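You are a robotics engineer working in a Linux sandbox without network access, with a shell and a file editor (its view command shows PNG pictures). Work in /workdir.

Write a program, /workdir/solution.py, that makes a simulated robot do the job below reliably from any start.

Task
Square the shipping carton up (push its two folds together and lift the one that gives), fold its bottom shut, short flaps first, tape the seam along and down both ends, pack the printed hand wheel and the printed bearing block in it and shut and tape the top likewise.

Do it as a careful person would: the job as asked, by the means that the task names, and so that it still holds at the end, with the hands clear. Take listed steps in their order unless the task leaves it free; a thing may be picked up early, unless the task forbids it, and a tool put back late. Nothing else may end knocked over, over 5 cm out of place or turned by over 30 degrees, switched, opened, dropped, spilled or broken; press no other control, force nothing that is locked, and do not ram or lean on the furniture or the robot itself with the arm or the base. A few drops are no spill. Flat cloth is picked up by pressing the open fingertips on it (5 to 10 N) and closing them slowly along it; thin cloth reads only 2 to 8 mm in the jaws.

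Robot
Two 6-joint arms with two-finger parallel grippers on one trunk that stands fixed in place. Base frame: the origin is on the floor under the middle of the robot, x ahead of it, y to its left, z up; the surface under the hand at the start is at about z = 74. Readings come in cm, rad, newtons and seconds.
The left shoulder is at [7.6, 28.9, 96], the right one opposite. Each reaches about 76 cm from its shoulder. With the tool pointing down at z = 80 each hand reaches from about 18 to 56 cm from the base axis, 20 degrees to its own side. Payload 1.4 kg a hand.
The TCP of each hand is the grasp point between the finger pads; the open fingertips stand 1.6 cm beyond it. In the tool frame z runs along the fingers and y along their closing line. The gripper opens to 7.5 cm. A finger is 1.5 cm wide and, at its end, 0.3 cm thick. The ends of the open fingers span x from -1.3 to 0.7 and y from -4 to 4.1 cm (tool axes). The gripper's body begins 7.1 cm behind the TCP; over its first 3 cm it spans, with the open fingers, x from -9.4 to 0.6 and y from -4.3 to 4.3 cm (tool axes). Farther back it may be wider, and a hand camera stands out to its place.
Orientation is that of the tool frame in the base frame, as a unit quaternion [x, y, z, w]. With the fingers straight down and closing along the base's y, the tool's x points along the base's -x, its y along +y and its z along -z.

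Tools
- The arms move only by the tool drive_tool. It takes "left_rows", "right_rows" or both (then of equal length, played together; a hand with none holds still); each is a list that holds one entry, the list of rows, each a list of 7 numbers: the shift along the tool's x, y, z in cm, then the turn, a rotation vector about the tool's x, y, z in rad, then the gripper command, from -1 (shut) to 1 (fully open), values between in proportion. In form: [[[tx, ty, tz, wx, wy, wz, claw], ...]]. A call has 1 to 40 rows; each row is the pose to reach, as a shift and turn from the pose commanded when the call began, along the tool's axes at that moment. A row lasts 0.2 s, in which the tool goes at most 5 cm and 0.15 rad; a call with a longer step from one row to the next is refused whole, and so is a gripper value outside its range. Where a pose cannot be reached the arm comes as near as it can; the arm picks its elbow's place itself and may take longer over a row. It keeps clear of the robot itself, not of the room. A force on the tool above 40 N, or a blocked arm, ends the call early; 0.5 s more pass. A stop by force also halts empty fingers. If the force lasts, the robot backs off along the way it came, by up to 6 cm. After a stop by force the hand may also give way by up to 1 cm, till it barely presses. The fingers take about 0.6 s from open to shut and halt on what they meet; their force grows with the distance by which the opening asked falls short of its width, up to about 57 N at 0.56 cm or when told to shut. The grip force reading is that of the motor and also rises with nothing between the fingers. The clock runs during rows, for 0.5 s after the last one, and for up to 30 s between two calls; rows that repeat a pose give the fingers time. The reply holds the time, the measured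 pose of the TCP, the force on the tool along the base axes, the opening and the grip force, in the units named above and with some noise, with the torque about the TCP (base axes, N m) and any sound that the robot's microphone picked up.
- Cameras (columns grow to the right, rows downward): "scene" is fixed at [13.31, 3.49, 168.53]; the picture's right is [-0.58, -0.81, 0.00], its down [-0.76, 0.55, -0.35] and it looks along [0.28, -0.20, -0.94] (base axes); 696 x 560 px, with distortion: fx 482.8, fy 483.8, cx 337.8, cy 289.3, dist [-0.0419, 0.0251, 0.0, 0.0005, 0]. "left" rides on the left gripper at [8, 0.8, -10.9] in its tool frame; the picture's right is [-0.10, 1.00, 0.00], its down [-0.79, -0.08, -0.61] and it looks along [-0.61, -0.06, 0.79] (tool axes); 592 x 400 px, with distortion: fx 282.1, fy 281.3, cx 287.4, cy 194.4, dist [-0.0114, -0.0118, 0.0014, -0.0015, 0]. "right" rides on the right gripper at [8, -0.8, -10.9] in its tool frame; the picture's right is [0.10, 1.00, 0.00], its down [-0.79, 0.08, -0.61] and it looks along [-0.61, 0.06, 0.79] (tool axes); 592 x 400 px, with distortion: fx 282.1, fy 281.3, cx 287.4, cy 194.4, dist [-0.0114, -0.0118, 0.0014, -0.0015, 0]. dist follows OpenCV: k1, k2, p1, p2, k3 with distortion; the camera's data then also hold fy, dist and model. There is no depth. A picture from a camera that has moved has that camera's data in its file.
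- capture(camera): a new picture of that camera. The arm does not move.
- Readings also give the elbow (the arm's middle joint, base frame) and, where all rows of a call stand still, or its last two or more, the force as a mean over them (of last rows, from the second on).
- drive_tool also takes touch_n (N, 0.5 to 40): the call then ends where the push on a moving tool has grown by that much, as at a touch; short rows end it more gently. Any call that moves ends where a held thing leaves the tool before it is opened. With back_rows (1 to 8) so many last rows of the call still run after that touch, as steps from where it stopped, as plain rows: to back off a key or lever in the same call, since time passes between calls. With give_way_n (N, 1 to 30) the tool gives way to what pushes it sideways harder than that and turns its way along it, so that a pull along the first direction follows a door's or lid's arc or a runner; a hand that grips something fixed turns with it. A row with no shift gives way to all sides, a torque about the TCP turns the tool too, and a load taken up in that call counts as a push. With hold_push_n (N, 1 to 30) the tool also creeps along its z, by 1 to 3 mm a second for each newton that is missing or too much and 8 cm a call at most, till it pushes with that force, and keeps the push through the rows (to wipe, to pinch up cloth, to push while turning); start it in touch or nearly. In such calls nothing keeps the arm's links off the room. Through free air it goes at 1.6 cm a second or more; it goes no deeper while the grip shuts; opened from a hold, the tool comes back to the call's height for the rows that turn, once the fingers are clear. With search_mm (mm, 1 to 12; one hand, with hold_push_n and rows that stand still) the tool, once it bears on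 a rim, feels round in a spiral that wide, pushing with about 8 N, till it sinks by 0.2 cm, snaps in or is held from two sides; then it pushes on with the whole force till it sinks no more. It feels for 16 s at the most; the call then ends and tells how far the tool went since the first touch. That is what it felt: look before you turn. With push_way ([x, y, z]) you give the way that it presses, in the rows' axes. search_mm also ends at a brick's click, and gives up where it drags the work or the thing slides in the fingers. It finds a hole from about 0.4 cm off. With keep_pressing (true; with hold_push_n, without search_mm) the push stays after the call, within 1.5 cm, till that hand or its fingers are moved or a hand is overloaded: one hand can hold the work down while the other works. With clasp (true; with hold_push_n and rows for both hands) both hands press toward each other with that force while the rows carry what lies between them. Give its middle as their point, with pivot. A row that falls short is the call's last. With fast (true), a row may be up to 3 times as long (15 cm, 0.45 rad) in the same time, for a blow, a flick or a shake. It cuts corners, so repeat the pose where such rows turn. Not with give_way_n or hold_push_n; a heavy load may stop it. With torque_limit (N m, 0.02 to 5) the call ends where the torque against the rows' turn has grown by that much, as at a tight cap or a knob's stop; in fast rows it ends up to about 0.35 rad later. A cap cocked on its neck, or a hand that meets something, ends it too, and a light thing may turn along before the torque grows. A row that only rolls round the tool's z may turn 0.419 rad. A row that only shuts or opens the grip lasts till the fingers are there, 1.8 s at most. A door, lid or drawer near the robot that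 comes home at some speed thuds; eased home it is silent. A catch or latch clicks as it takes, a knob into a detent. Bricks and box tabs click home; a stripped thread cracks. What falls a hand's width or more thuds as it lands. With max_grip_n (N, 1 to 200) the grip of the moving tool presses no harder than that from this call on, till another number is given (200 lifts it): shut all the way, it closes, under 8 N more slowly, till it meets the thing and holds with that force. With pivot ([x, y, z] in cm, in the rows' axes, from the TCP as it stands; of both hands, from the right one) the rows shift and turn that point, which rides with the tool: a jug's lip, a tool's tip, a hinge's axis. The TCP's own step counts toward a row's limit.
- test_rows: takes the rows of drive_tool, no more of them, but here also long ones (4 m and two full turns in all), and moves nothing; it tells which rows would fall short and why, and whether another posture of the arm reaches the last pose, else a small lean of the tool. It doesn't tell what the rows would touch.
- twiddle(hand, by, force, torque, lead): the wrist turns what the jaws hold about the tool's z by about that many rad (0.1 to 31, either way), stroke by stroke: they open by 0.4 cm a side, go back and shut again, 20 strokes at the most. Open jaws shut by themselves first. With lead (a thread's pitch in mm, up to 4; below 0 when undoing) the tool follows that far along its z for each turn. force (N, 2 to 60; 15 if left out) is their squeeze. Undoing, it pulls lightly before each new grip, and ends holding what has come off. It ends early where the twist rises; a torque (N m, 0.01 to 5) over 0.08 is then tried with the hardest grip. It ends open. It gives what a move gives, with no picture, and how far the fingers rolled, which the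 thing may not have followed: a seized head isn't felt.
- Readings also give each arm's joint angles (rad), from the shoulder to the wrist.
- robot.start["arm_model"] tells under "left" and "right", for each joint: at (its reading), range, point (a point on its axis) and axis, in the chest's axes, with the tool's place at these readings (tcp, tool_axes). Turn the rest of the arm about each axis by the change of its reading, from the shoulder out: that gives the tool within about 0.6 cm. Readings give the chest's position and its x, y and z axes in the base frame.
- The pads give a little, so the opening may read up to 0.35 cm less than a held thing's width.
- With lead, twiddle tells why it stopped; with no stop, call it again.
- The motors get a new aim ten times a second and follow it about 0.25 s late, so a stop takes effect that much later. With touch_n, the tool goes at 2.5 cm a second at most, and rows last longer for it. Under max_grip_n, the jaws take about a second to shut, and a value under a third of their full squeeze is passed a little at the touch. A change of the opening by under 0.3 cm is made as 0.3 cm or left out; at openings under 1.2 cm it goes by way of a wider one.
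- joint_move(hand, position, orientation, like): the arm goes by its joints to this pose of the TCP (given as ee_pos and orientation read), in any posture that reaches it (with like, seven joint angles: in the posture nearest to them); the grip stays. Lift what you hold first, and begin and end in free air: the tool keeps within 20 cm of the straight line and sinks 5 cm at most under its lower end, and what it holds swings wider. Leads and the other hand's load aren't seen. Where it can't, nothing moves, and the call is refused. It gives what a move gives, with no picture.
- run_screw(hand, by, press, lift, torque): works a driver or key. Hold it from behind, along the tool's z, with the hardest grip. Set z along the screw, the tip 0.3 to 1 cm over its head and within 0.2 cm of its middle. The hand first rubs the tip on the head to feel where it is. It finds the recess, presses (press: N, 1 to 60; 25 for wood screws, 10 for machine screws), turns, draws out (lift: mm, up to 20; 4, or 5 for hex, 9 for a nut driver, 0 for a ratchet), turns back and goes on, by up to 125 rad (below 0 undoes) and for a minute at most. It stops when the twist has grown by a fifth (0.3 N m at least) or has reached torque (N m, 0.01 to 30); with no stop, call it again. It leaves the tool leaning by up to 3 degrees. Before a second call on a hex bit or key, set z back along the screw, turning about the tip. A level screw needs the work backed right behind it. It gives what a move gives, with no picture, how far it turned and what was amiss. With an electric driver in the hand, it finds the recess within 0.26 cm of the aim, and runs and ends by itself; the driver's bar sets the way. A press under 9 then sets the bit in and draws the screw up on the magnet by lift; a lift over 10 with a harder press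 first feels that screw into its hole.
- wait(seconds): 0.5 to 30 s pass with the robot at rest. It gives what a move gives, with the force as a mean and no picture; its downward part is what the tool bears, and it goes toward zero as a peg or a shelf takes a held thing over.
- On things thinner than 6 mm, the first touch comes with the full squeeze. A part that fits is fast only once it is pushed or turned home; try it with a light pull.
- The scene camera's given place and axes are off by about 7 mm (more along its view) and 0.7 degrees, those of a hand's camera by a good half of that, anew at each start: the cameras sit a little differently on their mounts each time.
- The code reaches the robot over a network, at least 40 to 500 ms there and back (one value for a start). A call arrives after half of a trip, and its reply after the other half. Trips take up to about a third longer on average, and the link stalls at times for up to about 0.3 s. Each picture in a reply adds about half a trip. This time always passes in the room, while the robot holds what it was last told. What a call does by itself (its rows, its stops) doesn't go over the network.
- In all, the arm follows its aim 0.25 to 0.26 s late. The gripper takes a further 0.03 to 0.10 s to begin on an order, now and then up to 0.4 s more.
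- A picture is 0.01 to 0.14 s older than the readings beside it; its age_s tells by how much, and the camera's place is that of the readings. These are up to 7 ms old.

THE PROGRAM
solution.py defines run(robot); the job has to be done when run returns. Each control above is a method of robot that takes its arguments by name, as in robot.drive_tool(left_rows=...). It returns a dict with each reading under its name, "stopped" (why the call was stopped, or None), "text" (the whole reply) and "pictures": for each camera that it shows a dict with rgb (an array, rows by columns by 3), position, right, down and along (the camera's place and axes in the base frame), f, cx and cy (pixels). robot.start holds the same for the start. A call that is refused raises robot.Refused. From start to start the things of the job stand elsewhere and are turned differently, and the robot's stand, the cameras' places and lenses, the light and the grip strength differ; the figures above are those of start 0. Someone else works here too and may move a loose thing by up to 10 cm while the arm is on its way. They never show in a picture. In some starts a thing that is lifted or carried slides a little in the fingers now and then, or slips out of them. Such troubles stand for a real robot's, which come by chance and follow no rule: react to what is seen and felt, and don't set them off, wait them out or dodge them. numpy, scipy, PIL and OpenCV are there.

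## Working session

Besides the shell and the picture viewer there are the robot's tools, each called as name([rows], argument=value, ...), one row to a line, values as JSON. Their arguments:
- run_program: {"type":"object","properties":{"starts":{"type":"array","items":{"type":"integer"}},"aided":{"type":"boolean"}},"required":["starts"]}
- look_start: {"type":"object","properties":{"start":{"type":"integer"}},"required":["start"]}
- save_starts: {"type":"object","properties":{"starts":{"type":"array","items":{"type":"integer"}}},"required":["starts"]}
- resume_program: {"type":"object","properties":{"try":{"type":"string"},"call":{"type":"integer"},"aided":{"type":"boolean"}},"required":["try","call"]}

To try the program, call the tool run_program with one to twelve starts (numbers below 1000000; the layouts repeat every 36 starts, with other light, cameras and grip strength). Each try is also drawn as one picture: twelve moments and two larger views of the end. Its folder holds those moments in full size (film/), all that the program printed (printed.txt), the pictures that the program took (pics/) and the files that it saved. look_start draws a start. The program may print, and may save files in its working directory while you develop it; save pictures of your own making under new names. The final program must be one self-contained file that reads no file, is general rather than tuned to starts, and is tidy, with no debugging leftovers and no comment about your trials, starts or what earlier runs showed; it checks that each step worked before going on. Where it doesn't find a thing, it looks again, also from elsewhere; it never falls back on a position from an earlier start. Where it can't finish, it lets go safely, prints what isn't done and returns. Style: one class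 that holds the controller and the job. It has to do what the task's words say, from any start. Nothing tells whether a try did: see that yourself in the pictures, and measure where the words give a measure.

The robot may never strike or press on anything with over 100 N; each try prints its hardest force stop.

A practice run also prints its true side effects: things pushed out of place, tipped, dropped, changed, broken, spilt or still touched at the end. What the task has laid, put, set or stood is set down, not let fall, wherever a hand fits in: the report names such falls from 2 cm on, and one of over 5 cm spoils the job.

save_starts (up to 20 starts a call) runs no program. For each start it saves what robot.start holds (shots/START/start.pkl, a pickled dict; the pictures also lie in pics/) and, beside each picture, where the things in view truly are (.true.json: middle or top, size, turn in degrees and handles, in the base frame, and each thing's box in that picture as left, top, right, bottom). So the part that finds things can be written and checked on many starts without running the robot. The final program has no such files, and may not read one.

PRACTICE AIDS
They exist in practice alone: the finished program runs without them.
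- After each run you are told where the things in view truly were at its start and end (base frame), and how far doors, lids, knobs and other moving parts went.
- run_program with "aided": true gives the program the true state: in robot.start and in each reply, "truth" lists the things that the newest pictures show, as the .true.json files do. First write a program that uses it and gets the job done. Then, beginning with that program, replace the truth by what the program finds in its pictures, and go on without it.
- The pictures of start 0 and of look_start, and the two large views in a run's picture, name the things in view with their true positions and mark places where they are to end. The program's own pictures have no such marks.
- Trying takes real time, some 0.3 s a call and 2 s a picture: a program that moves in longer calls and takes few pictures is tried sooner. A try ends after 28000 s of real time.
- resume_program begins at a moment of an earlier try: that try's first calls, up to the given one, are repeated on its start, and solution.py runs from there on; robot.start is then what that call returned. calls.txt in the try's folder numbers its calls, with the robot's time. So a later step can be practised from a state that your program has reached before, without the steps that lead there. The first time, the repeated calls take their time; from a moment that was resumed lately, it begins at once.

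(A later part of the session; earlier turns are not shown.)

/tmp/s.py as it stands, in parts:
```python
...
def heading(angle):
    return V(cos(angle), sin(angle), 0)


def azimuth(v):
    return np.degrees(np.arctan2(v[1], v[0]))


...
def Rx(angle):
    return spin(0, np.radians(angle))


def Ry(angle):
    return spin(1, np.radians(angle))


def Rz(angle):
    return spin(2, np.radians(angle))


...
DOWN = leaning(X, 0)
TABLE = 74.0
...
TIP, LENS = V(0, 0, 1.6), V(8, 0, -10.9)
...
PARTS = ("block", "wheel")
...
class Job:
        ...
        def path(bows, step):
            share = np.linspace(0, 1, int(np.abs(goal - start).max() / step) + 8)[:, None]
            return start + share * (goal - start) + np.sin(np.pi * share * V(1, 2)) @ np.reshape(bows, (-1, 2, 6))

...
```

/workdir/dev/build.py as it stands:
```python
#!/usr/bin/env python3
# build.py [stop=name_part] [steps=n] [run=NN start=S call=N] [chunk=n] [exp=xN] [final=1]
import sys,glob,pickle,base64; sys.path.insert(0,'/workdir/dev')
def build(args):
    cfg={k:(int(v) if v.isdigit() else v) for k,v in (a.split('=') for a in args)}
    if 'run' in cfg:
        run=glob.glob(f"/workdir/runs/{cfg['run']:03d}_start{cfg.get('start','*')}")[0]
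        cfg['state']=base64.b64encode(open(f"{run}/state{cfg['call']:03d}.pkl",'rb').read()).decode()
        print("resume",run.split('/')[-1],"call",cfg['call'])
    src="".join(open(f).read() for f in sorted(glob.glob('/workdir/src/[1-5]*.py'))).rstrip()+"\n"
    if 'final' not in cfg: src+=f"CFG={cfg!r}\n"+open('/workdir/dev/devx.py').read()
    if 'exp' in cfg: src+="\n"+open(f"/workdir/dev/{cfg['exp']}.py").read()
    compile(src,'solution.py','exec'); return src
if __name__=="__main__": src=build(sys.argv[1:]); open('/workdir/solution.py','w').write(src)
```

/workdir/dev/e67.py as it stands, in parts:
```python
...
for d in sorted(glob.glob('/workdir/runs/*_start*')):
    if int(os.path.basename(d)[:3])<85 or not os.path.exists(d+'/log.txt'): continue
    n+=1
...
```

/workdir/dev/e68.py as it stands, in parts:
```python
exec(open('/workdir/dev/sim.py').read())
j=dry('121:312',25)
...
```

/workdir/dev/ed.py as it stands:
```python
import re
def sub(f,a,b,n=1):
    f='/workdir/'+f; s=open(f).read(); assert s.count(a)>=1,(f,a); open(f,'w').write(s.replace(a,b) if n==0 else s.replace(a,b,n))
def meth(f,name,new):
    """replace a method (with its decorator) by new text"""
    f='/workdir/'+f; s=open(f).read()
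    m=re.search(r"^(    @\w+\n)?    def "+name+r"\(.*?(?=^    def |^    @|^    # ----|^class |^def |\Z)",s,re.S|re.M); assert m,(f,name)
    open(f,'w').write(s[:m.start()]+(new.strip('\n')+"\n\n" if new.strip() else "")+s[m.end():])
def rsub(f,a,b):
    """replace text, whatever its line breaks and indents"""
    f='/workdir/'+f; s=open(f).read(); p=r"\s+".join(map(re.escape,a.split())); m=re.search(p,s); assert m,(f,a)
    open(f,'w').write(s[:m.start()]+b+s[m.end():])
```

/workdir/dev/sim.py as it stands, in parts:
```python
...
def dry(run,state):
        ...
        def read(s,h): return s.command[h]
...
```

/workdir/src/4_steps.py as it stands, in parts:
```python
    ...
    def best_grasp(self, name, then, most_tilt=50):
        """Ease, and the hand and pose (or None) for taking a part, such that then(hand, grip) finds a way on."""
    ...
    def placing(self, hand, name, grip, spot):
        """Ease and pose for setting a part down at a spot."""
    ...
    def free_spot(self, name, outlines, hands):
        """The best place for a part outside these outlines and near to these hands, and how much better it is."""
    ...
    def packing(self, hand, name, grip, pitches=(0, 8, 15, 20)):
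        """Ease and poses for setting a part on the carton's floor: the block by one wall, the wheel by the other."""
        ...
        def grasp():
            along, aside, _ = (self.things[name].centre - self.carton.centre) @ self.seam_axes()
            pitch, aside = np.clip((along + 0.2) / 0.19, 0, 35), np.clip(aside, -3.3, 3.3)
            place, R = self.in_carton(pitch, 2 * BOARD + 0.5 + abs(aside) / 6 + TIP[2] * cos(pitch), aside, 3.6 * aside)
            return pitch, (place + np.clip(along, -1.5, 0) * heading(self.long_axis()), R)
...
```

```bash
cd /workdir && for p in "fingers missed the block" "fingers missed the wheel" "missed the gun" "slipped out" "is gone" "out of reach" "does not go into"; do echo "$p: $(grep -l "$p" runs/1[0-2]*_start*/printed.txt | sed 's/runs.//; s/.printed.txt//' | tr '\n' ' ')"; done; cat runs/1[0-2]*_start*/printed.txt | grep "^T" | sed -E 's/^T[0-9]+ //; s/ @[0-9]+//; s/row [0-9]+/row/' | cut -c1-130 | sort | uniq -c | sort -rn | head -50; ls -d runs/1[0-2]*_start* | wc -l
```

```text
fingers missed the block: 110_start124 121_start312 
fingers missed the wheel: 112_start144 
missed the gun: 
slipped out: 
is gone: 111_start132 
out of reach: 100_start101 100_start105 104_start114 104_start118 106_start116 106_start124 118_start151 121_start312 
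does not go into: 
     38 open the flat carton: the block was moved open_up>make_room>clear_away>store>pick>see_close
     14 open the flat carton: the block is out of reach open_up>make_room>clear_away>store
     10 turn the carton for it: the fingers missed the flap turn
     10 lay the gun ready: a pose is out of reach swivel_gun>take_gun
      8 pack the wheel: the wheel was moved pack>pick>see_close
      6 pack the block: the fingers missed the block pack
      6 pack the block: the block was moved pack>pick>see_close
      5 tape the top: the right arm was held back let_loose>let_loose>withdraw
      5 tape the bottom: the gun does not meet the carton tape>tape_near_end>feel
      4 tape the top: the right arm was held back withdraw>leave_seam
      4 tape the top: the right arm was held back tape>tape_top>roll_top>roll>roll
      4 tape the top: the right arm was held back tape>leave_seam
      4 pack the wheel: the wheel was moved pack>store>pick>see_close
      4 pack the block: the block was moved pack>store>pick>see_close
      4 open the flat carton: the right arm was held back open_up>slide_along
      3 turn the carton for it: the carton is not to be seen see_carton
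      3 tape the top: it found no way there; nothing moved tape>travel>settle>g>call
      3 tape the bottom: the gun was moved tape>take_gun>see_close
      3 tape the bottom: the gun is not to be seen find_missing
      3 slide the carton to ta: a pose is out of reach shove>clasp
      3 pack the wheel: the wheel is not to be seen find_missing
      3 pack the block: the right arm was held back see_carton>see_carton>views>look>travel
      3 open the flat carton: the right arm was held back withdraw
      3 open the flat carton: the block is not to be seen find_missing
      2 tape the top: the tape does not take on the end wall tape
      2 tape the top: the left arm was held back let_loose>let_loose>bring_gun>give_room>travel
      2 tape the top: the gun was moved tape>take_gun>see_close
      2 tape the bottom: the right arm was held back tape>tape_near_end>feel>feel>roll>roll
      2 tape the bottom: stopped in row (right hand): the held thing left the tool; the commanded  tape>feel_for_carton>roll>roll
      2 stand the carton up: the fingers missed the flap stand_up
      2 put the tape gun back: a pose is out of reach swivel_gun>take_gun
      2 pack the block: let fall pack
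      2 open the flat carton: the wheel was moved open_up>make_room>clear_away>store>pick>see_close
      2 open the flat carton: the fingers missed the block open_up>make_room>clear_away>store>pick
      2 open the flat carton: stopped in row (left hand): the held thing left the tool; the commanded p open_up>make_room>clear_away>store
      1 turn the carton for it: a pose is out of reach turn
      1 tape the top: the left arm was held back tape
      1 tape the top: the gun does not meet the carton tape>feel_for_carton>feel
      1 tape the top: stopped in row (right hand): the held thing left the tool; the commanded  tape>travel
      1 tape the top: stopped in row (right hand): the held thing left the tool; the commanded  tape>lift_gun
      1 tape the top: stopped in row (right hand): the force on the tool passed its limit at 40 tape>tape_wall><genexpr>>roll>roll
      1 tape the top: stopped in row (right hand): the force on the tool passed its limit at 40 tape>take_gun>grip
      1 tape the top: stopped in row (left hand): the force on the tool passed its limit at 54 tape
      1 tape the top: stopped in row (left hand): the force on the tool passed its limit at 53 tape
      1 tape the top: stopped in row (left hand): the force on the tool passed its limit at 52 tape
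      1 tape the top: a pose is out of reach tape>tape_wall><genexpr>>roll>roll
      1 tape the bottom: the right arm was held back tape>tape_near_end>roll>roll
      1 tape the bottom: stopped in row (right hand): the held thing left the tool; the commanded  tape>travel
      1 tape the bottom: stopped in row (right hand): the held thing left the tool; the commanded  tape>lift_gun
      1 stand the carton up: a pose is out of reach stand_up
130
```

```bash
cd /workdir && cat > dev/e69.py <<'EOF'
exec(open('/workdir/dev/sim.py').read())
import os
def desc(j,name,g):
    if g[1] is None: return 'none'
    hand,p=g[1]; th=j.things[name]; ax=th.yaw if name=='block' else azimuth(-p[1][:,0])
    rel=(p[0]+p[1]@TIP-th.centre)@Rz(ax); rel[0]*=np.sign(-p[1][:,0]@heading(ax))
    return '%s e%.2f t%.0f a%.1f h%.1f'%(hand[0],g[0],np.degrees(np.arccos(min(1,-p[1][2,2]))),rel[0],(p[0]+p[1]@TIP)[2]-TABLE)
for d in sorted(glob.glob('/workdir/runs/11[12]_start*')+glob.glob('/workdir/runs/121_start*')):
    r=os.path.basename(d).replace('_start',':'); out=[]
    for l in open(d+'/log.txt'):
        m=re.match(r'\s*# STEP (\d+) (.*) call (\d+)',l)
        if not m or not (m[1]=='1' or m[2].startswith('pack')): continue
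        j=dry(r,int(m[3]))
        for name in PARTS:
            if name not in j.things: continue
            if m[1]=='1':
                sp,g=j.free_spot(name,[],('left',))
                if g>1.3: out.append('S'+name[0]+' '+desc(j,name,j.best_grasp(name,lambda h,g:j.placing(h,name,g,sp))))
            elif name in m[2]: out.append('P'+name[0]+' '+desc(j,name,j.best_grasp(name,lambda h,g:j.packing(h,name,g),33)))
    print(r,' | '.join(out))
EOF
time python3 dev/e69.py > /tmp/old.txt; python3 - <<'EOF'
import sys; sys.path.insert(0,'dev')
from ed import *
meth('src/4_steps.py','grasps','''
    @staticmethod
    def grasps(name, thing, most_tilt=50):
        """Poses from which to take a part, the most upright first. A far part may be taken short of its middle."""
        found = []
        turns = product((thing.yaw, thing.yaw + 180), (0, -20, 20), (0, 1.1, 2)) if name == "block" else product(
            range(-150, 151, 15), [0], (0, 0.9))
        for (yaw, skew, short), pitch, roll in product(turns, (0, 15, -15, 30, -30, 40, 44, 48), (0, 12, -12)):
            if np.hypot(pitch, roll) <= most_tilt:
                R = Rz(yaw + skew) @ Ry(-pitch) @ Rx(roll) @ DOWN
                place = thing.centre + 0.8 * R[:, 2] - short * heading(yaw)
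                place[2] = TABLE + 0.9 + abs(roll) / 20 - 0.2 * short
                cost = 6 * short ** 2 if name == "block" else 50 * short + abs(yaw) / 30
                found.append((cost + abs(pitch) + 2 * abs(roll) + abs(skew), (place - R @ TIP, R)))
        return [pose for _, pose in sorted(found, key=lambda grasp: grasp[0])]
''')
EOF
time python3 dev/e69.py > /tmp/new.txt; diff /tmp/old.txt /tmp/new.txt | grep '^[<>]' | sort -k2,2 -s
```

```text
< 111:132 Sb l e0.71 t48 a-1.6 h0.9 | Pb r e0.92 t12 a-0.0 h1.5 | Pw l e0.80 t30 a-0.4 h0.9
> 111:132 Sb l e1.00 t49 a-1.4 h1.1 | Pb r e0.92 t12 a-0.0 h1.5 | Pw l e0.80 t30 a-0.4 h0.9
< 111:133 Sb r e1.00 t40 a0.5 h0.9 | Pb l e0.68 t30 a0.4 h0.9 | Pw r e0.87 t15 a0.2 h0.9
> 111:133 Sb r e1.00 t30 a-0.7 h0.7 | Pb l e0.68 t30 a0.4 h0.9 | Pw r e0.87 t15 a0.2 h0.9
< 112:132 Sb l e0.72 t48 a-1.6 h0.9 | Pb r e0.92 t12 a0.0 h1.5 | Pw r e0.58 t32 a0.4 h1.5
> 112:132 Sb l e1.00 t49 a-1.4 h1.1 | Pb r e0.92 t12 a0.0 h1.5 | Pw r e0.80 t32 a-0.5 h1.3
< 112:141 Pb none | Pb r e0.80 t32 a-1.9 h1.5 | Pw r e0.80 t32 a0.4 h1.5
> 112:141 Pb none | Pb r e0.76 t32 a-0.8 h1.3 | Pw r e0.80 t32 a0.4 h1.5
< 112:149 Sb r e1.00 t30 a0.4 h0.9 | Pb r e0.83 t30 a0.4 h0.9 | Pw r e1.00 t0 a0.0 h0.9
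> 112:149 Sb r e1.00 t15 a-0.9 h0.7 | Pb r e0.83 t30 a0.4 h0.9 | Pw r e1.00 t0 a0.0 h0.9
< 121:312 Sb l e1.00 t49 a-1.6 h1.5
> 121:312 Sb l e0.76 t49 a-0.5 h1.3
< 121:313 Sb r e1.00 t40 a0.5 h0.9 | Pb l e0.57 t15 a-2.0 h0.9 | Pw r e0.73 t15 a0.2 h0.9
> 121:313 Sb r e1.00 t30 a-0.7 h0.7 | Pb l e0.57 t15 a-0.9 h0.7 | Pw r e0.73 t15 a0.2 h0.9
real	0m5.570s
user	0m5.511s
sys	0m0.091s

real	0m6.885s
user	0m6.950s
sys	0m0.048s
```

```bash
cd /workdir && python3 dev/tidy.py; python3 dev/build.py && cp -r src /tmp/src_122
```

```text
(no output)
```

run_program(starts=[312,323,324,325,326,327,328,329,330,331,332,333], aided=true)

```text
start 312: the program ran to its end; ended at 1307 s after 438 calls; force stops 0; side effects: none; picture: runs/122_start312/film.png
truly, at the start (base frame, cm): shipping carton middle [53.2, -15.5, 74.2], turned -90.0 degrees; printed hand wheel middle [51.7, 12.2, 75.5], turned -105.0 degrees; shipping carton inside top [49.0, -15.5, 81.8], turned -90.0 degrees; printed bearing block middle [68.2, -0.7, 75.7], turned 129.0 degrees; shipping carton right bottom flap middle [45.0, -33.5, 74.4], turned to -0.0 degrees (shut 90.0, open 0.0); shipping carton back bottom flap middle [44.6, -30.5, 75.1], turned to 0.0 degrees (shut 90.0, open 0.0); stepper driver middle [51.5, -69.0, 75.1], turned 82.0 degrees; red tape gun middle [56.6, -54.1, 76.9], turned 10.0 degrees; shipping carton back wall middle [53.2, -30.5, 75.1], turned to 178.0 degrees (shut 90.0, open 0.0); stepper driver middle [47.7, -74.5, 75.1], turned -90.0 degrees
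truly, at the end (base frame, cm): shipping carton middle [49.6, 8.6, 79.0], turned -15.0 degrees; printed hand wheel middle [42.0, 0.1, 76.2], turned 46.0 degrees; shipping carton inside top [47.6, 1.2, 74.8], turned -15.0 degrees; printed bearing block middle [48.0, 4.7, 76.3], turned 169.0 degrees; red tape gun middle [56.5, -54.0, 76.9], turned 9.0 degrees; stepper driver middle [51.5, -69.0, 75.1], turned 82.0 degrees; stepper driver middle [58.9, -69.0, 75.1], turned -5.0 degrees; stepper driver middle [47.7, -74.5, 75.1], turned -90.0 degrees; stepper driver middle [55.2, -74.5, 75.1], turned -98.0 degrees; stepper driver middle [62.7, -74.5, 75.1], turned 100.0 degrees; control unit middle [58.2, -91.0, 78.6], turned -90.0 degrees
truly, parts that move: shipping carton right bottom flap turns from 90 (shut) to 0 (open) degrees: -0 at the start, -0.5 to 159 on the way, 91.5 at the end; shipping carton back bottom flap turns from 90 (shut) to 0 (open) degrees: 0 at the start, -6.2 to 90.6 on the way, 90 at the end; shipping carton back wall turns from 90 (shut) to 0 (open) degrees: 178 at the start, 45 to 178 on the way, 90.5 at the end; shipping carton left bottom flap turns from 90 (shut) to 0 (open) degrees: 0 at the start, 0 to 158.5 on the way, 89.9 at the end; shipping carton front bottom flap turns from 90 (shut) to 0 (open) degrees: 0 at the start, -0.1 to 90.6 on the way, 90.1 at the end; shipping carton left wall turns from 90 (shut) to 0 (open) degrees: 2 at the start, 2 to 135 on the way, 89.5 at the end; shipping carton left top flap turns from 90 (shut) to 0 (open) degrees: 0 at the start, -7.9 to 137.2 on the way, 90.4 at the end; shipping carton front top flap turns from 90 (shut) to 0 (open) degrees: 0 at the start, -0.1 to 90.4 on the way, 90.4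 at the end
T12 pack the block @255: the block was moved pack>store>pick>see_close
END None calls 438 t 1306 err [-0.1  0.1]
Done: the carton is packed and taped.

start 323: the program ran to its end; ended at 1288 s after 437 calls; force stops 0; side effects: none; picture: runs/122_start323/film.png
truly, at the start (base frame, cm): shipping carton middle [43.7, -18.2, 74.2], turned -65.0 degrees; printed hand wheel middle [49.7, 3.3, 75.5], turned 33.0 degrees; shipping carton inside top [39.9, -20.0, 81.8], turned -65.0 degrees; printed bearing block middle [42.8, 2.0, 75.7], turned 86.0 degrees; shipping carton left bottom flap middle [34.9, -19.0, 74.8], turned to 0.0 degrees (shut 90.0, open 0.0); shipping carton front bottom flap middle [35.9, -21.9, 74.2], turned to 0.0 degrees (shut 90.0, open 0.0); shipping carton back bottom flap middle [42.2, -35.5, 75.1], turned to 0.0 degrees (shut 90.0, open 0.0); shipping carton left wall middle [42.4, -15.5, 74.8], turned to 2.0 degrees (shut 90.0, open 0.0); shipping carton back wall middle [50.0, -31.8, 75.1], turned to 178.0 degrees (shut 90.0, open 0.0); shipping carton left top flap middle [49.9, -12.0, 74.8], turned to 0.0 degrees (shut 90.0, open 0.0); shipping carton front top flap middle [51.5, -14.6, 74.2], turned to 0.0 degrees (shut 90.0, open 0.0); shipping carton back top flap middle [57.9, -28.1, 75.1], turned to 0.0 degrees (shut 90.0, open 0.0)
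truly, at the end (base frame, cm): shipping carton middle [48.8, 8.3, 79.0], turned -13.0 degrees; printed hand wheel middle [43.0, -1.1, 76.2], turned 110.0 degrees; red tape gun middle [60.7, -55.0, 76.9], turned 2.0 degrees; stepper driver middle [53.9, -69.0, 75.1], turned -5.0 degrees; stepper driver middle [46.5, -69.0, 75.1], turned 82.0 degrees; stepper driver middle [50.2, -74.5, 75.1], turned -98.0 degrees; stepper driver middle [57.7, -74.5, 75.1], turned 100.0 degrees; stepper driver middle [42.7, -74.5, 75.1], turned -90.0 degrees; control unit middle [53.2, -91.0, 78.6], turned -90.0 degrees; control board leaflet middle [78.6, -91.0, 87.3], turned -90.0 degrees
truly, parts that move: shipping carton left bottom flap turns from 90 (shut) to 0 (open) degrees: 0 at the start, 0 to 158.1 on the way, 89.9 at the end; shipping carton front bottom flap turns from 90 (shut) to 0 (open) degrees: 0 at the start, -0.5 to 90.6 on the way, 90.1 at the end; shipping carton back bottom flap turns from 90 (shut) to 0 (open) degrees: 0 at the start, -5.8 to 90.7 on the way, 90.1 at the end; shipping carton left wall turns from 90 (shut) to 0 (open) degrees: 2 at the start, 2 to 135 on the way, 89.6 at the end; shipping carton back wall turns from 90 (shut) to 0 (open) degrees: 178 at the start, 45 to 178 on the way, 90.4 at the end; shipping carton left top flap turns from 90 (shut) to 0 (open) degrees: 0 at the start, -7 to 155.4 on the way, 95.6 at the end; shipping carton front top flap turns from 90 (shut) to 0 (open) degrees: 0 at the start, -0.9 to 90.7 on the way, 90.7 at the end; shipping carton back top flap turns from 90 (shut) to 0 (open) degrees: 0 at the start, -0.7 to 90.6 on the way, 90.5 at the end
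END None calls 437 t 1288 err [-0.   0.2]
Done: the carton is packed and taped.

start 324: the program ran to its end; ended at 1196 s after 455 calls; force stops 0; side effects: none; picture: runs/122_start324/film.png
truly, at the start (base frame, cm): shipping carton middle [37.8, -14.4, 74.2], turned -90.0 degrees; printed hand wheel middle [34.2, 3.4, 75.5], turned -122.0 degrees; shipping carton inside top [33.6, -14.3, 81.8], turned -90.0 degrees; printed bearing block middle [45.7, 2.8, 75.7], turned -108.0 degrees; shipping carton back bottom flap middle [29.1, -29.3, 75.1], turned to 0.0 degrees (shut 90.0, open 0.0); shipping carton back wall middle [37.7, -29.3, 75.1], turned to 178.0 degrees (shut 90.0, open 0.0); shipping carton back top flap middle [46.4, -29.4, 75.1], turned to 0.0 degrees (shut 90.0, open 0.0); shipping carton front bottom flap middle [29.2, -14.3, 74.2], turned to 0.0 degrees (shut 90.0, open 0.0); shipping carton left bottom flap middle [29.6, -11.3, 74.8], turned to 0.0 degrees (shut 90.0, open 0.0); shipping carton left wall middle [37.8, -11.3, 74.8], turned to 2.0 degrees (shut 90.0, open 0.0); shipping carton front top flap middle [46.4, -14.4, 74.2], turned to 0.0 degrees (shut 90.0, open 0.0); shipping carton left top flap middle [46.0, -11.4, 74.8], turned to 0.0 degrees (shut 90.0, open 0.0); red tape gun middle [46.5, -56.8, 76.9], turned 1.0 degrees
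truly, at the end (base frame, cm): shipping carton middle [46.4, 6.4, 79.0], turned -14.0 degrees; printed hand wheel middle [39.9, -2.9, 76.2], turned -33.0 degrees; printed bearing block middle [41.2, 2.8, 76.4], turned -11.0 degrees; red tape gun middle [46.5, -56.9, 76.9], turned 0.0 degrees; stepper driver middle [41.5, -69.0, 75.1], turned 82.0 degrees; stepper driver middle [48.9, -69.0, 75.1], turned -5.0 degrees; stepper driver middle [37.7, -74.5, 75.1], turned -90.0 degrees; stepper driver middle [45.2, -74.5, 75.1], turned -98.0 degrees; stepper driver middle [52.7, -74.5, 75.1], turned 100.0 degrees; control unit middle [48.2, -91.0, 78.6], turned -90.0 degrees
truly, parts that move: shipping carton back bottom flap turns from 90 (shut) to 0 (open) degrees: 0 at the start, -5.8 to 90.6 on the way, 90 at the end; shipping carton back wall turns from 90 (shut) to 0 (open) degrees: 178 at the start, 45 to 178 on the way, 91.8 at the end; shipping carton back top flap turns from 90 (shut) to 0 (open) degrees: 0 at the start, -1.1 to 90.4 on the way, 90.3 at the end; shipping carton front bottom flap turns from 90 (shut) to 0 (open) degrees: 0 at the start, -0.7 to 90.5 on the way, 90 at the end; shipping carton left bottom flap turns from 90 (shut) to 0 (open) degrees: 0 at the start, -0.1 to 158.6 on the way, 89.7 at the end; shipping carton left wall turns from 90 (shut) to 0 (open) degrees: 2 at the start, 2 to 135 on the way, 88.2 at the end; shipping carton front top flap turns from 90 (shut) to 0 (open) degrees: 0 at the start, -0.6 to 90.5 on the way, 90.5 at the end; shipping carton left top flap turns from 90 (shut) to 0 (open) degrees: 0 at the start, -6.9 to 155.8 on the way, 94.6 at the end
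END None calls 455 t 1196 err [-0.2 -0.2]
Done: the carton is packed and taped.

start 325: the program ran to its end; ended at 1368 s after 489 calls; force stops 0; side effects: none; picture: runs/122_start325/film.png
truly, at the start (base frame, cm): shipping carton middle [44.7, -16.2, 74.2], turned -99.0 degrees; printed hand wheel middle [37.1, 8.5, 75.5], turned 1.0 degrees; shipping carton inside top [40.6, -15.6, 81.8], turned -99.0 degrees; printed bearing block middle [39.1, 0.3, 75.7], turned 19.0 degrees; shipping carton front bottom flap middle [36.2, -14.9, 74.2], turned to 0.0 degrees (shut 90.0, open 0.0); shipping carton back bottom flap middle [33.8, -29.7, 75.1], turned to 0.0 degrees (shut 90.0, open 0.0); shipping carton left bottom flap middle [37.1, -12.0, 74.8], turned to 0.0 degrees (shut 90.0, open 0.0); shipping carton right bottom flap middle [33.8, -32.7, 74.4], turned to -0.0 degrees (shut 90.0, open 0.0); shipping carton back wall middle [42.4, -31.0, 75.1], turned to 178.0 degrees (shut 90.0, open 0.0); shipping carton left wall middle [45.2, -13.3, 74.8], turned to 2.0 degrees (shut 90.0, open 0.0); shipping carton right wall middle [41.9, -34.0, 74.4], turned to 2.0 degrees (shut 90.0, open 0.0); shipping carton front top flap middle [53.2, -17.6, 74.2], turned to 0.0 degrees (shut 90.0, open 0.0); shipping carton left top flap middle [53.3, -14.6, 74.8], turned to 0.0 degrees (shut 90.0, open 0.0); shipping carton back top flap middle [50.9, -32.4, 75.1], turned to 0.0 degrees (shut 90.0, open 0.0); shipping carton right top flap middle [50.0, -35.3, 74.4], turned to -0.0 degrees (shut 90.0, open 0.0); carton leaflet middle [68.3, -14.8, 87.3], turned -91.0 degrees
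truly, at the end (base frame, cm): shipping carton middle [42.5, 1.7, 79.0], turned -18.0 degrees; printed hand wheel middle [35.1, -6.3, 76.2], turned 103.0 degrees; stepper driver middle [37.7, -74.5, 75.1], turned -90.0 degrees; stepper driver middle [41.5, -69.0, 75.1], turned 82.0 degrees; stepper driver middle [45.2, -74.5, 75.1], turned -98.0 degrees; stepper driver middle [48.9, -69.0, 75.1], turned -5.0 degrees; red tape gun middle [47.0, -56.7, 76.9], turned 5.0 degrees; stepper driver middle [52.7, -74.5, 75.1], turned 100.0 degrees; control unit middle [48.2, -91.0, 78.6], turned -90.0 degrees
truly, parts that move: shipping carton front bottom flap turns from 90 (shut) to 0 (open) degrees: 0 at the start, -1 to 90.7 on the way, 90 at the end; shipping carton back bottom flap turns from 90 (shut) to 0 (open) degrees: 0 at the start, -4.5 to 90.5 on the way, 90 at the end; shipping carton left bottom flap turns from 90 (shut) to 0 (open) degrees: 0 at the start, 0 to 159.7 on the way, 89.7 at the end; shipping carton right bottom flap turns from 90 (shut) to 0 (open) degrees: -0 at the start, -1.3 to 157.1 on the way, 89.8 at the end; shipping carton back wall turns from 90 (shut) to 0 (open) degrees: 178 at the start, 45 to 178 on the way, 90.5 at the end; shipping carton left wall turns from 90 (shut) to 0 (open) degrees: 2 at the start, 2 to 135 on the way, 89.6 at the end; shipping carton right wall turns from 90 (shut) to 0 (open) degrees: 2 at the start, 2 to 135 on the way, 89.5 at the end; shipping carton front top flap turns from 90 (shut) to 0 (open) degrees: 0 at the start, -0.3 to 90.5 on the way, 90.4 at the end
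T1 open the flat carton @39: the fingers missed the block open_up>make_room>clear_away>store>pick
END None calls 489 t 1367 err [-0.5 -0.4]
Done: the carton is packed and taped.

start 326: the program ran to its end; ended at 1202 s after 460 calls; force stops 0; side effects: none; picture: runs/122_start326/film.png
truly, at the start (base frame, cm): shipping carton middle [40.9, -0.9, 74.2], turned -79.0 degrees; printed hand wheel middle [60.6, 23.9, 75.5], turned 101.0 degrees; shipping carton inside top [36.7, -1.8, 81.8], turned -79.0 degrees; printed bearing block middle [36.4, 21.2, 75.7], turned 141.0 degrees; stepper driver middle [41.5, -54.0, 75.1], turned 82.0 degrees; red tape gun middle [44.3, -34.9, 76.9], turned 5.0 degrees; stepper driver middle [37.7, -59.5, 75.1], turned -90.0 degrees; stepper driver middle [48.9, -54.0, 75.1], turned -5.0 degrees; stepper driver middle [45.2, -59.5, 75.1], turned -98.0 degrees; shipping carton right bottom flap middle [36.3, -20.2, 74.4], turned to -0.0 degrees (shut 90.0, open 0.0); shipping carton back bottom flap middle [35.3, -17.3, 75.1], turned to 0.0 degrees (shut 90.0, open 0.0); stepper driver middle [52.7, -59.5, 75.1], turned 100.0 degrees; shipping carton back wall middle [43.8, -15.6, 75.1], turned to 178.0 degrees (shut 90.0, open 0.0); fan mount middle [34.2, -76.0, 74.7], turned -90.0 degrees; shipping carton back top flap middle [52.3, -13.9, 75.1], turned to 0.0 degrees (shut 90.0, open 0.0); control unit middle [48.2, -76.0, 78.6], turned -90.0 degrees
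truly, at the end (base frame, cm): shipping carton middle [44.2, -0.3, 79.0], turned -25.0 degrees; printed hand wheel middle [35.8, -7.5, 76.2], turned -179.0 degrees; red tape gun middle [44.0, -34.6, 76.9], turned 4.0 degrees; stepper driver middle [41.5, -54.0, 75.1], turned 82.0 degrees; stepper driver middle [48.9, -54.0, 75.1], turned -5.0 degrees; shipping carton back wall middle [37.9, -14.3, 79.0], turned to 91.2 degrees (shut 90.0, open 0.0); stepper driver middle [37.7, -59.5, 75.1], turned -90.0 degrees; stepper driver middle [45.2, -59.5, 75.1], turned -98.0 degrees; shipping carton back top flap middle [39.5, -10.8, 83.8], turned to 90.6 degrees (shut 90.0, open 0.0); shipping carton back bottom flap middle [39.5, -10.8, 74.2], turned to 90.0 degrees (shut 90.0, open 0.0); shipping carton right top flap middle [47.2, -10.3, 83.0], turned to 96.2 degrees (shut 90.0, open 0.0); stepper driver middle [52.7, -59.5, 75.1], turned 100.0 degrees; shipping carton right wall middle [50.7, -11.9, 79.0], turned to 88.8 degrees (shut 90.0, open 0.0); shipping carton left top flap middle [34.8, -4.3, 83.0], turned to 96.0 degrees (shut 90.0, open 0.0); shipping carton front top flap middle [42.6, -3.7, 83.8], turned to 90.6 degrees (shut 90.0, open 0.0); shipping carton left wall middle [31.4, -2.7, 79.0], turned to 88.8 degrees (shut 90.0, open 0.0)
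truly, parts that move: shipping carton right bottom flap turns from 90 (shut) to 0 (open) degrees: -0 at the start, -3.1 to 159.2 on the way, 90.9 at the end; shipping carton back bottom flap turns from 90 (shut) to 0 (open) degrees: 0 at the start, -5.6 to 90.7 on the way, 90 at the end; shipping carton back wall turns from 90 (shut) to 0 (open) degrees: 178 at the start, 45 to 178 on the way, 91.2 at the end; shipping carton back top flap turns from 90 (shut) to 0 (open) degrees: 0 at the start, -1.3 to 90.6 on the way, 90.6 at the end; shipping carton left bottom flap turns from 90 (shut) to 0 (open) degrees: 0 at the start, 0 to 158.2 on the way, 89.7 at the end; shipping carton front bottom flap turns from 90 (shut) to 0 (open) degrees: 0 at the start, -0.3 to 90.6 on the way, 90 at the end; shipping carton left wall turns from 90 (shut) to 0 (open) degrees: 2 at the start, 2 to 135 on the way, 88.8 at the end; shipping carton left top flap turns from 90 (shut) to 0 (open) degrees: 0 at the start, -5 to 150.5 on the way, 96 at the end
END None calls 460 t 1202 err [-0.3  0.1]
Done: the carton is packed and taped.

start 327: the program ran to its end; ended at 1131 s after 439 calls; force stops 0; side effects: none; picture: runs/122_start327/film.png
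truly, at the start (base frame, cm): printed hand wheel middle [31.4, 0.3, 75.5], turned 110.0 degrees; shipping carton inside top [42.8, -19.0, 81.8], turned -101.0 degrees; printed bearing block middle [41.8, 2.6, 75.7], turned -29.0 degrees; shipping carton back bottom flap middle [35.7, -32.9, 75.1], turned to 0.0 degrees (shut 90.0, open 0.0); shipping carton front bottom flap middle [38.5, -18.2, 74.2], turned to 0.0 degrees (shut 90.0, open 0.0); shipping carton left bottom flap middle [39.4, -15.3, 74.8], turned to 0.0 degrees (shut 90.0, open 0.0); shipping carton back wall middle [44.2, -34.5, 75.1], turned to 178.0 degrees (shut 90.0, open 0.0); shipping carton left wall middle [47.5, -16.8, 74.8], turned to 2.0 degrees (shut 90.0, open 0.0); shipping carton back top flap middle [52.7, -36.1, 75.1], turned to 0.0 degrees (shut 90.0, open 0.0); shipping carton front top flap middle [55.4, -21.4, 74.2], turned to 0.0 degrees (shut 90.0, open 0.0); shipping carton left top flap middle [55.6, -18.3, 74.8], turned to 0.0 degrees (shut 90.0, open 0.0)
truly, at the end (base frame, cm): shipping carton middle [47.2, 4.3, 79.0], turned -18.0 degrees; printed hand wheel middle [44.5, -5.7, 75.9], turned -163.0 degrees; shipping carton inside top [44.9, -3.0, 74.8], turned -18.0 degrees; printed bearing block middle [43.7, 1.2, 76.4], turned 160.0 degrees; red tape gun middle [47.8, -60.5, 76.9], turned 0.0 degrees; stepper driver middle [41.5, -74.0, 75.1], turned 82.0 degrees; stepper driver middle [48.9, -74.0, 75.1], turned -5.0 degrees; stepper driver middle [37.7, -79.5, 75.1], turned -90.0 degrees; stepper driver middle [45.2, -79.5, 75.1], turned -98.0 degrees; stepper driver middle [52.7, -79.5, 75.1], turned 100.0 degrees; control unit middle [48.2, -96.0, 78.6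], turned -90.0 degrees; fan mount middle [34.2, -96.0, 74.7], turned -90.0 degrees
truly, parts that move: shipping carton back bottom flap turns from 90 (shut) to 0 (open) degrees: 0 at the start, -5.2 to 90.5 on the way, 90 at the end; shipping carton front bottom flap turns from 90 (shut) to 0 (open) degrees: 0 at the start, -0.4 to 90.5 on the way, 90 at the end; shipping carton left bottom flap turns from 90 (shut) to 0 (open) degrees: 0 at the start, 0 to 158.1 on the way, 89.7 at the end; shipping carton back wall turns from 90 (shut) to 0 (open) degrees: 178 at the start, 45 to 178 on the way, 92.2 at the end; shipping carton left wall turns from 90 (shut) to 0 (open) degrees: 2 at the start, 2 to 135 on the way, 87.8 at the end; shipping carton back top flap turns from 90 (shut) to 0 (open) degrees: 0 at the start, -0.6 to 90.4 on the way, 90.3 at the end; shipping carton front top flap turns from 90 (shut) to 0 (open) degrees: 0 at the start, -0.3 to 90.5 on the way, 90.5 at the end; shipping carton left top flap turns from 90 (shut) to 0 (open) degrees: 0 at the start, -7.4 to 155.8 on the way, 94.7 at the end
END None calls 439 t 1131 err [-0.1 -0. ]
Done: the carton is packed and taped.

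start 328: the program ran to its end; ended at 1360 s after 588 calls; force stops 0; side effects: none; picture: runs/122_start328/film.png
truly, at the start (base frame, cm): shipping carton middle [44.4, -4.4, 74.2], turned -90.0 degrees; printed hand wheel middle [36.5, 17.6, 75.5], turned 164.0 degrees; shipping carton inside top [40.2, -4.4, 81.8], turned -90.0 degrees; printed bearing block middle [44.9, 16.7, 75.7], turned -101.0 degrees; shipping carton back bottom flap middle [35.9, -19.4, 75.1], turned to 0.0 degrees (shut 90.0, open 0.0); shipping carton back wall middle [44.5, -19.4, 75.1], turned to 178.0 degrees (shut 90.0, open 0.0); shipping carton front bottom flap middle [35.8, -4.4, 74.2], turned to 0.0 degrees (shut 90.0, open 0.0); shipping carton left bottom flap middle [36.1, -1.4, 74.8], turned to 0.0 degrees (shut 90.0, open 0.0); shipping carton back top flap middle [53.1, -19.3, 75.1], turned to 0.0 degrees (shut 90.0, open 0.0); shipping carton left wall middle [44.4, -1.4, 74.8], turned to 2.0 degrees (shut 90.0, open 0.0); shipping carton front top flap middle [53.0, -4.4, 74.2], turned to 0.0 degrees (shut 90.0, open 0.0); shipping carton left top flap middle [52.6, -1.3, 74.8], turned to 0.0 degrees (shut 90.0, open 0.0); red tape gun middle [43.6, -39.4, 76.9], turned 14.0 degrees; carton leaflet middle [76.5, -12.0, 87.3], turned -91.0 degrees
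truly, at the end (base frame, cm): shipping carton middle [39.1, -15.4, 86.4], turned -26.0 degrees; printed hand wheel middle [28.2, 12.2, 75.5], turned 127.0 degrees; shipping carton inside top [42.4, -8.5, 90.6], turned -26.0 degrees; printed bearing block middle [28.0, 21.5, 75.7], turned 159.0 degrees; red tape gun middle [38.7, -36.9, 76.9], turned 40.0 degrees; stepper driver middle [41.5, -59.0, 75.1], turned 82.0 degrees; stepper driver middle [48.9, -59.0, 75.1], turned -5.0 degrees; stepper driver middle [37.7, -64.5, 75.1], turned -90.0 degrees; stepper driver middle [45.2, -64.5, 75.1], turned -98.0 degrees; shipping carton front top flap middle [39.1, -15.3, 77.8], turned to 1.2 degrees (shut 90.0, open 0.0); stepper driver middle [52.7, -64.5, 75.1], turned 100.0 degrees; shipping carton front bottom flap middle [40.7, -11.9, 91.2], turned to 90.6 degrees (shut 90.0, open 0.0); shipping carton right wall middle [52.2, -13.2, 86.4], turned to 88.9 degrees (shut 90.0, open 0.0); shipping carton right bottom flap middle [48.8, -11.5, 90.3], turned to 97.8 degrees (shut 90.0, open 0.0); shipping carton left bottom flap middle [36.3, -5.6, 90.4], turned to 95.7 degrees (shut 90.0, open 0.0); shipping carton left wall middle [32.9, -3.8, 86.4], turned to 88.9 degrees (shut 90.0, open 0.0)
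truly, parts that move: shipping carton back bottom flap turns from 90 (shut) to 0 (open) degrees: 0 at the start, -5.6 to 90.7 on the way, 90.7 at the end; shipping carton back wall turns from 90 (shut) to 0 (open) degrees: 178 at the start, 45 to 178 on the way, 91.1 at the end; shipping carton front bottom flap turns from 90 (shut) to 0 (open) degrees: 0 at the start, -0.7 to 90.7 on the way, 90.6 at the end; shipping carton left bottom flap turns from 90 (shut) to 0 (open) degrees: 0 at the start, 0 to 158.7 on the way, 95.7 at the end; shipping carton back top flap turns from 90 (shut) to 0 (open) degrees: 0 at the start, -1.5 to 3 on the way, -0 at the end; shipping carton left wall turns from 90 (shut) to 0 (open) degrees: 2 at the start, 2 to 135 on the way, 88.9 at the end; shipping carton front top flap turns from 90 (shut) to 0 (open) degrees: 0 at the start, -0.6 to 5.2 on the way, 1.2 at the end; shipping carton left top flap turns from 90 (shut) to 0 (open) degrees: 0 at the start, -1 to 0 on the way, -0.8 at the end
Not done: could not tape the bottom nor do what comes after it. Last trouble: none

start 329: the program ran to its end; ended at 1210 s after 454 calls; force stops 0; side effects: none; picture: runs/122_start329/film.png
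truly, at the start (base frame, cm): shipping carton middle [43.2, -20.5, 74.2], turned -90.0 degrees; printed hand wheel middle [30.4, 1.7, 75.5], turned -97.0 degrees; shipping carton inside top [39.0, -20.5, 81.8], turned -90.0 degrees; printed bearing block middle [53.9, -5.1, 75.7], turned -125.0 degrees; shipping carton back bottom flap middle [34.6, -35.5, 75.1], turned to 0.0 degrees (shut 90.0, open 0.0); shipping carton back wall middle [43.2, -35.5, 75.1], turned to 178.0 degrees (shut 90.0, open 0.0); shipping carton front bottom flap middle [34.6, -20.5, 74.2], turned to 0.0 degrees (shut 90.0, open 0.0); shipping carton left bottom flap middle [35.0, -17.5, 74.8], turned to 0.0 degrees (shut 90.0, open 0.0); shipping carton back top flap middle [51.8, -35.5, 75.1], turned to 0.0 degrees (shut 90.0, open 0.0); shipping carton left wall middle [43.2, -17.5, 74.8], turned to 2.0 degrees (shut 90.0, open 0.0); shipping carton front top flap middle [51.8, -20.5, 74.2], turned to 0.0 degrees (shut 90.0, open 0.0); shipping carton left top flap middle [51.4, -17.5, 74.8], turned to 0.0 degrees (shut 90.0, open 0.0); red tape gun middle [46.6, -59.1, 76.9], turned 10.0 degrees
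truly, at the end (base frame, cm): shipping carton middle [46.9, 4.5, 79.0], turned -15.0 degrees; printed bearing block middle [41.7, 1.5, 76.4], turned -12.0 degrees; red tape gun middle [46.1, -58.4, 76.9], turned 11.0 degrees; stepper driver middle [41.5, -74.0, 75.1], turned 82.0 degrees; stepper driver middle [48.9, -74.0, 75.1], turned -5.0 degrees; stepper driver middle [37.7, -79.5, 75.1], turned -90.0 degrees; stepper driver middle [45.2, -79.5, 75.1], turned -98.0 degrees; stepper driver middle [52.7, -79.5, 75.1], turned 100.0 degrees; fan mount middle [34.2, -96.0, 74.7], turned -90.0 degrees; control unit middle [48.2, -96.0, 78.6], turned -90.0 degrees
truly, parts that move: shipping carton back bottom flap turns from 90 (shut) to 0 (open) degrees: 0 at the start, -5.8 to 90.7 on the way, 90 at the end; shipping carton back wall turns from 90 (shut) to 0 (open) degrees: 178 at the start, 45 to 178 on the way, 91.2 at the end; shipping carton front bottom flap turns from 90 (shut) to 0 (open) degrees: 0 at the start, -0.4 to 90.6 on the way, 90 at the end; shipping carton left bottom flap turns from 90 (shut) to 0 (open) degrees: 0 at the start, -0.5 to 158 on the way, 89.7 at the end; shipping carton back top flap turns from 90 (shut) to 0 (open) degrees: 0 at the start, -0.9 to 90.5 on the way, 90.4 at the end; shipping carton left wall turns from 90 (shut) to 0 (open) degrees: 2 at the start, 2 to 135 on the way, 88.8 at the end; shipping carton front top flap turns from 90 (shut) to 0 (open) degrees: 0 at the start, -1.1 to 90.5 on the way, 90.5 at the end; shipping carton left top flap turns from 90 (shut) to 0 (open) degrees: 0 at the start, -6.3 to 154.9 on the way, 94.4 at the end
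END None calls 454 t 1210 err [-0.4 -0. ]
Done: the carton is packed and taped.

start 330: the program ran to its end; ended at 1309 s after 464 calls; force stops 0; side effects: none; picture: runs/122_start330/film.png
truly, at the start (base frame, cm): shipping carton middle [47.1, -20.2, 74.2], turned -75.0 degrees; printed hand wheel middle [46.2, 1.4, 75.5], turned 130.0 degrees; shipping carton inside top [43.0, -21.4, 81.8], turned -75.0 degrees; printed bearing block middle [36.6, -1.6, 75.7], turned 74.0 degrees; shipping carton back bottom flap middle [42.8, -37.0, 75.1], turned to 0.0 degrees (shut 90.0, open 0.0); shipping carton front bottom flap middle [38.8, -22.5, 74.2], turned to 0.0 degrees (shut 90.0, open 0.0); shipping carton left bottom flap middle [38.4, -19.5, 74.8], turned to 0.0 degrees (shut 90.0, open 0.0); shipping carton back wall middle [51.1, -34.7, 75.1], turned to 178.0 degrees (shut 90.0, open 0.0); shipping carton left wall middle [46.3, -17.3, 74.8], turned to 2.0 degrees (shut 90.0, open 0.0); shipping carton back top flap middle [59.4, -32.4, 75.1], turned to 0.0 degrees (shut 90.0, open 0.0); shipping carton front top flap middle [55.4, -17.9, 74.2], turned to 0.0 degrees (shut 90.0, open 0.0); shipping carton left top flap middle [54.2, -15.1, 74.8], turned to 0.0 degrees (shut 90.0, open 0.0); red tape gun middle [53.5, -56.3, 76.9], turned 16.0 degrees
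truly, at the end (base frame, cm): shipping carton middle [49.5, 3.6, 79.0], turned -21.0 degrees; printed hand wheel middle [45.0, -6.4, 76.0], turned 127.0 degrees; printed bearing block middle [47.3, -0.1, 76.3], turned 159.0 degrees; red tape gun middle [53.5, -56.3, 76.9], turned 15.0 degrees; stepper driver middle [46.5, -74.0, 75.1], turned 82.0 degrees; stepper driver middle [53.9, -74.0, 75.1], turned -5.0 degrees; stepper driver middle [50.2, -79.5, 75.1], turned -98.0 degrees; stepper driver middle [57.7, -79.5, 75.1], turned 100.0 degrees
truly, parts that move: shipping carton back bottom flap turns from 90 (shut) to 0 (open) degrees: 0 at the start, -5.2 to 90.6 on the way, 90.1 at the end; shipping carton front bottom flap turns from 90 (shut) to 0 (open) degrees: 0 at the start, -0.5 to 90.5 on the way, 90.1 at the end; shipping carton left bottom flap turns from 90 (shut) to 0 (open) degrees: 0 at the start, -0.2 to 158.4 on the way, 89.8 at the end; shipping carton back wall turns from 90 (shut) to 0 (open) degrees: 178 at the start, 45 to 178 on the way, 91.6 at the end; shipping carton left wall turns from 90 (shut) to 0 (open) degrees: 2 at the start, 2 to 135 on the way, 88.4 at the end; shipping carton back top flap turns from 90 (shut) to 0 (open) degrees: 0 at the start, -0.5 to 90.4 on the way, 90.4 at the end; shipping carton front top flap turns from 90 (shut) to 0 (open) degrees: 0 at the start, 0 to 90.5 on the way, 90.5 at the end; shipping carton left top flap turns from 90 (shut) to 0 (open) degrees: 0 at the start, -6.1 to 155.6 on the way, 94.5 at the end
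END None calls 464 t 1309 err [ 0.2 -0.2]
Done: the carton is packed and taped.

start 331: the program ran to its end; ended at 1178 s after 458 calls; force stops 0; side effects: none; picture: runs/122_start331/film.png
truly, at the start (base frame, cm): printed hand wheel middle [23.9, 12.1, 75.5], turned 75.0 degrees; shipping carton inside top [46.7, -5.4, 81.8], turned -179.0 degrees; printed bearing block middle [48.1, 9.4, 75.7], turned -25.0 degrees; red tape gun middle [41.6, -49.1, 76.9], turned 10.0 degrees; stepper driver middle [36.5, -64.0, 75.1], turned 82.0 degrees; stepper driver middle [43.9, -64.0, 75.1], turned -5.0 degrees; stepper driver middle [32.7, -69.5, 75.1], turned -90.0 degrees; stepper driver middle [40.2, -69.5, 75.1], turned -98.0 degrees; stepper driver middle [47.7, -69.5, 75.1], turned 100.0 degrees; fan mount middle [29.2, -86.0, 74.7], turned -90.0 degrees; shipping carton back top flap middle [32.0, -18.6, 75.1], turned to 0.0 degrees (shut 90.0, open 0.0); control unit middle [43.2, -86.0, 78.6], turned -90.0 degrees; shipping carton right top flap middle [29.0, -18.3, 74.4], turned to -0.0 degrees (shut 90.0, open 0.0); shipping carton front top flap middle [47.0, -18.2, 74.2], turned to 0.0 degrees (shut 90.0, open 0.0); shipping carton left top flap middle [50.0, -17.8, 74.8], turned to 0.0 degrees (shut 90.0, open 0.0)
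truly, at the end (base frame, cm): shipping carton middle [41.7, -16.9, 79.0], turned 160.0 degrees; printed hand wheel middle [48.8, -7.5, 76.2], turned 73.0 degrees; red tape gun middle [42.4, -49.7, 76.9], turned 11.0 degrees; stepper driver middle [36.5, -64.0, 75.1], turned 82.0 degrees; stepper driver middle [43.9, -64.0, 75.1], turned -5.0 degrees; stepper driver middle [32.7, -69.5, 75.1], turned -90.0 degrees; stepper driver middle [40.2, -69.5, 75.1], turned -98.0 degrees; stepper driver middle [47.7, -69.5, 75.1], turned 100.0 degrees; control unit middle [43.2, -86.0, 78.6], turned -90.0 degrees; shipping carton front top flap middle [43.0, -13.3, 83.8], turned to 90.5 degrees (shut 90.0, open 0.0); shipping carton front bottom flap middle [43.0, -13.3, 74.2], turned to 90.0 degrees (shut 90.0, open 0.0); shipping carton left top flap middle [50.6, -12.0, 83.1], turned to 94.5 degrees (shut 90.0, open 0.0); shipping carton left wall middle [54.2, -13.2, 79.0], turned to 89.1 degrees (shut 90.0, open 0.0)
truly, parts that move: shipping carton back top flap turns from 90 (shut) to 0 (open) degrees: 0 at the start, -1.1 to 90.6 on the way, 90.6 at the end; shipping carton right top flap turns from 90 (shut) to 0 (open) degrees: -0 at the start, -1 to 145.1 on the way, 95.1 at the end; shipping carton front top flap turns from 90 (shut) to 0 (open) degrees: 0 at the start, -0.2 to 90.6 on the way, 90.5 at the end; shipping carton left top flap turns from 90 (shut) to 0 (open) degrees: 0 at the start, -6.7 to 155.3 on the way, 94.5 at the end; shipping carton back bottom flap turns from 90 (shut) to 0 (open) degrees: 0 at the start, -6.6 to 90.6 on the way, 90 at the end; shipping carton right bottom flap turns from 90 (shut) to 0 (open) degrees: -0 at the start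, -0.5 to 157.5 on the way, 90.2 at the end; shipping carton back wall turns from 90 (shut) to 0 (open) degrees: 178 at the start, 45 to 178 on the way, 90.9 at the end; shipping carton front bottom flap turns from 90 (shut) to 0 (open) degrees: 0 at the start, 0 to 90.6 on the way, 90 at the end
END None calls 458 t 1178 err [ 0.9 -0.3]
Done: the carton is packed and taped.

start 332: the program ran to its end; ended at 1326 s after 460 calls; force stops 0; side effects: none; picture: runs/122_start332/film.png
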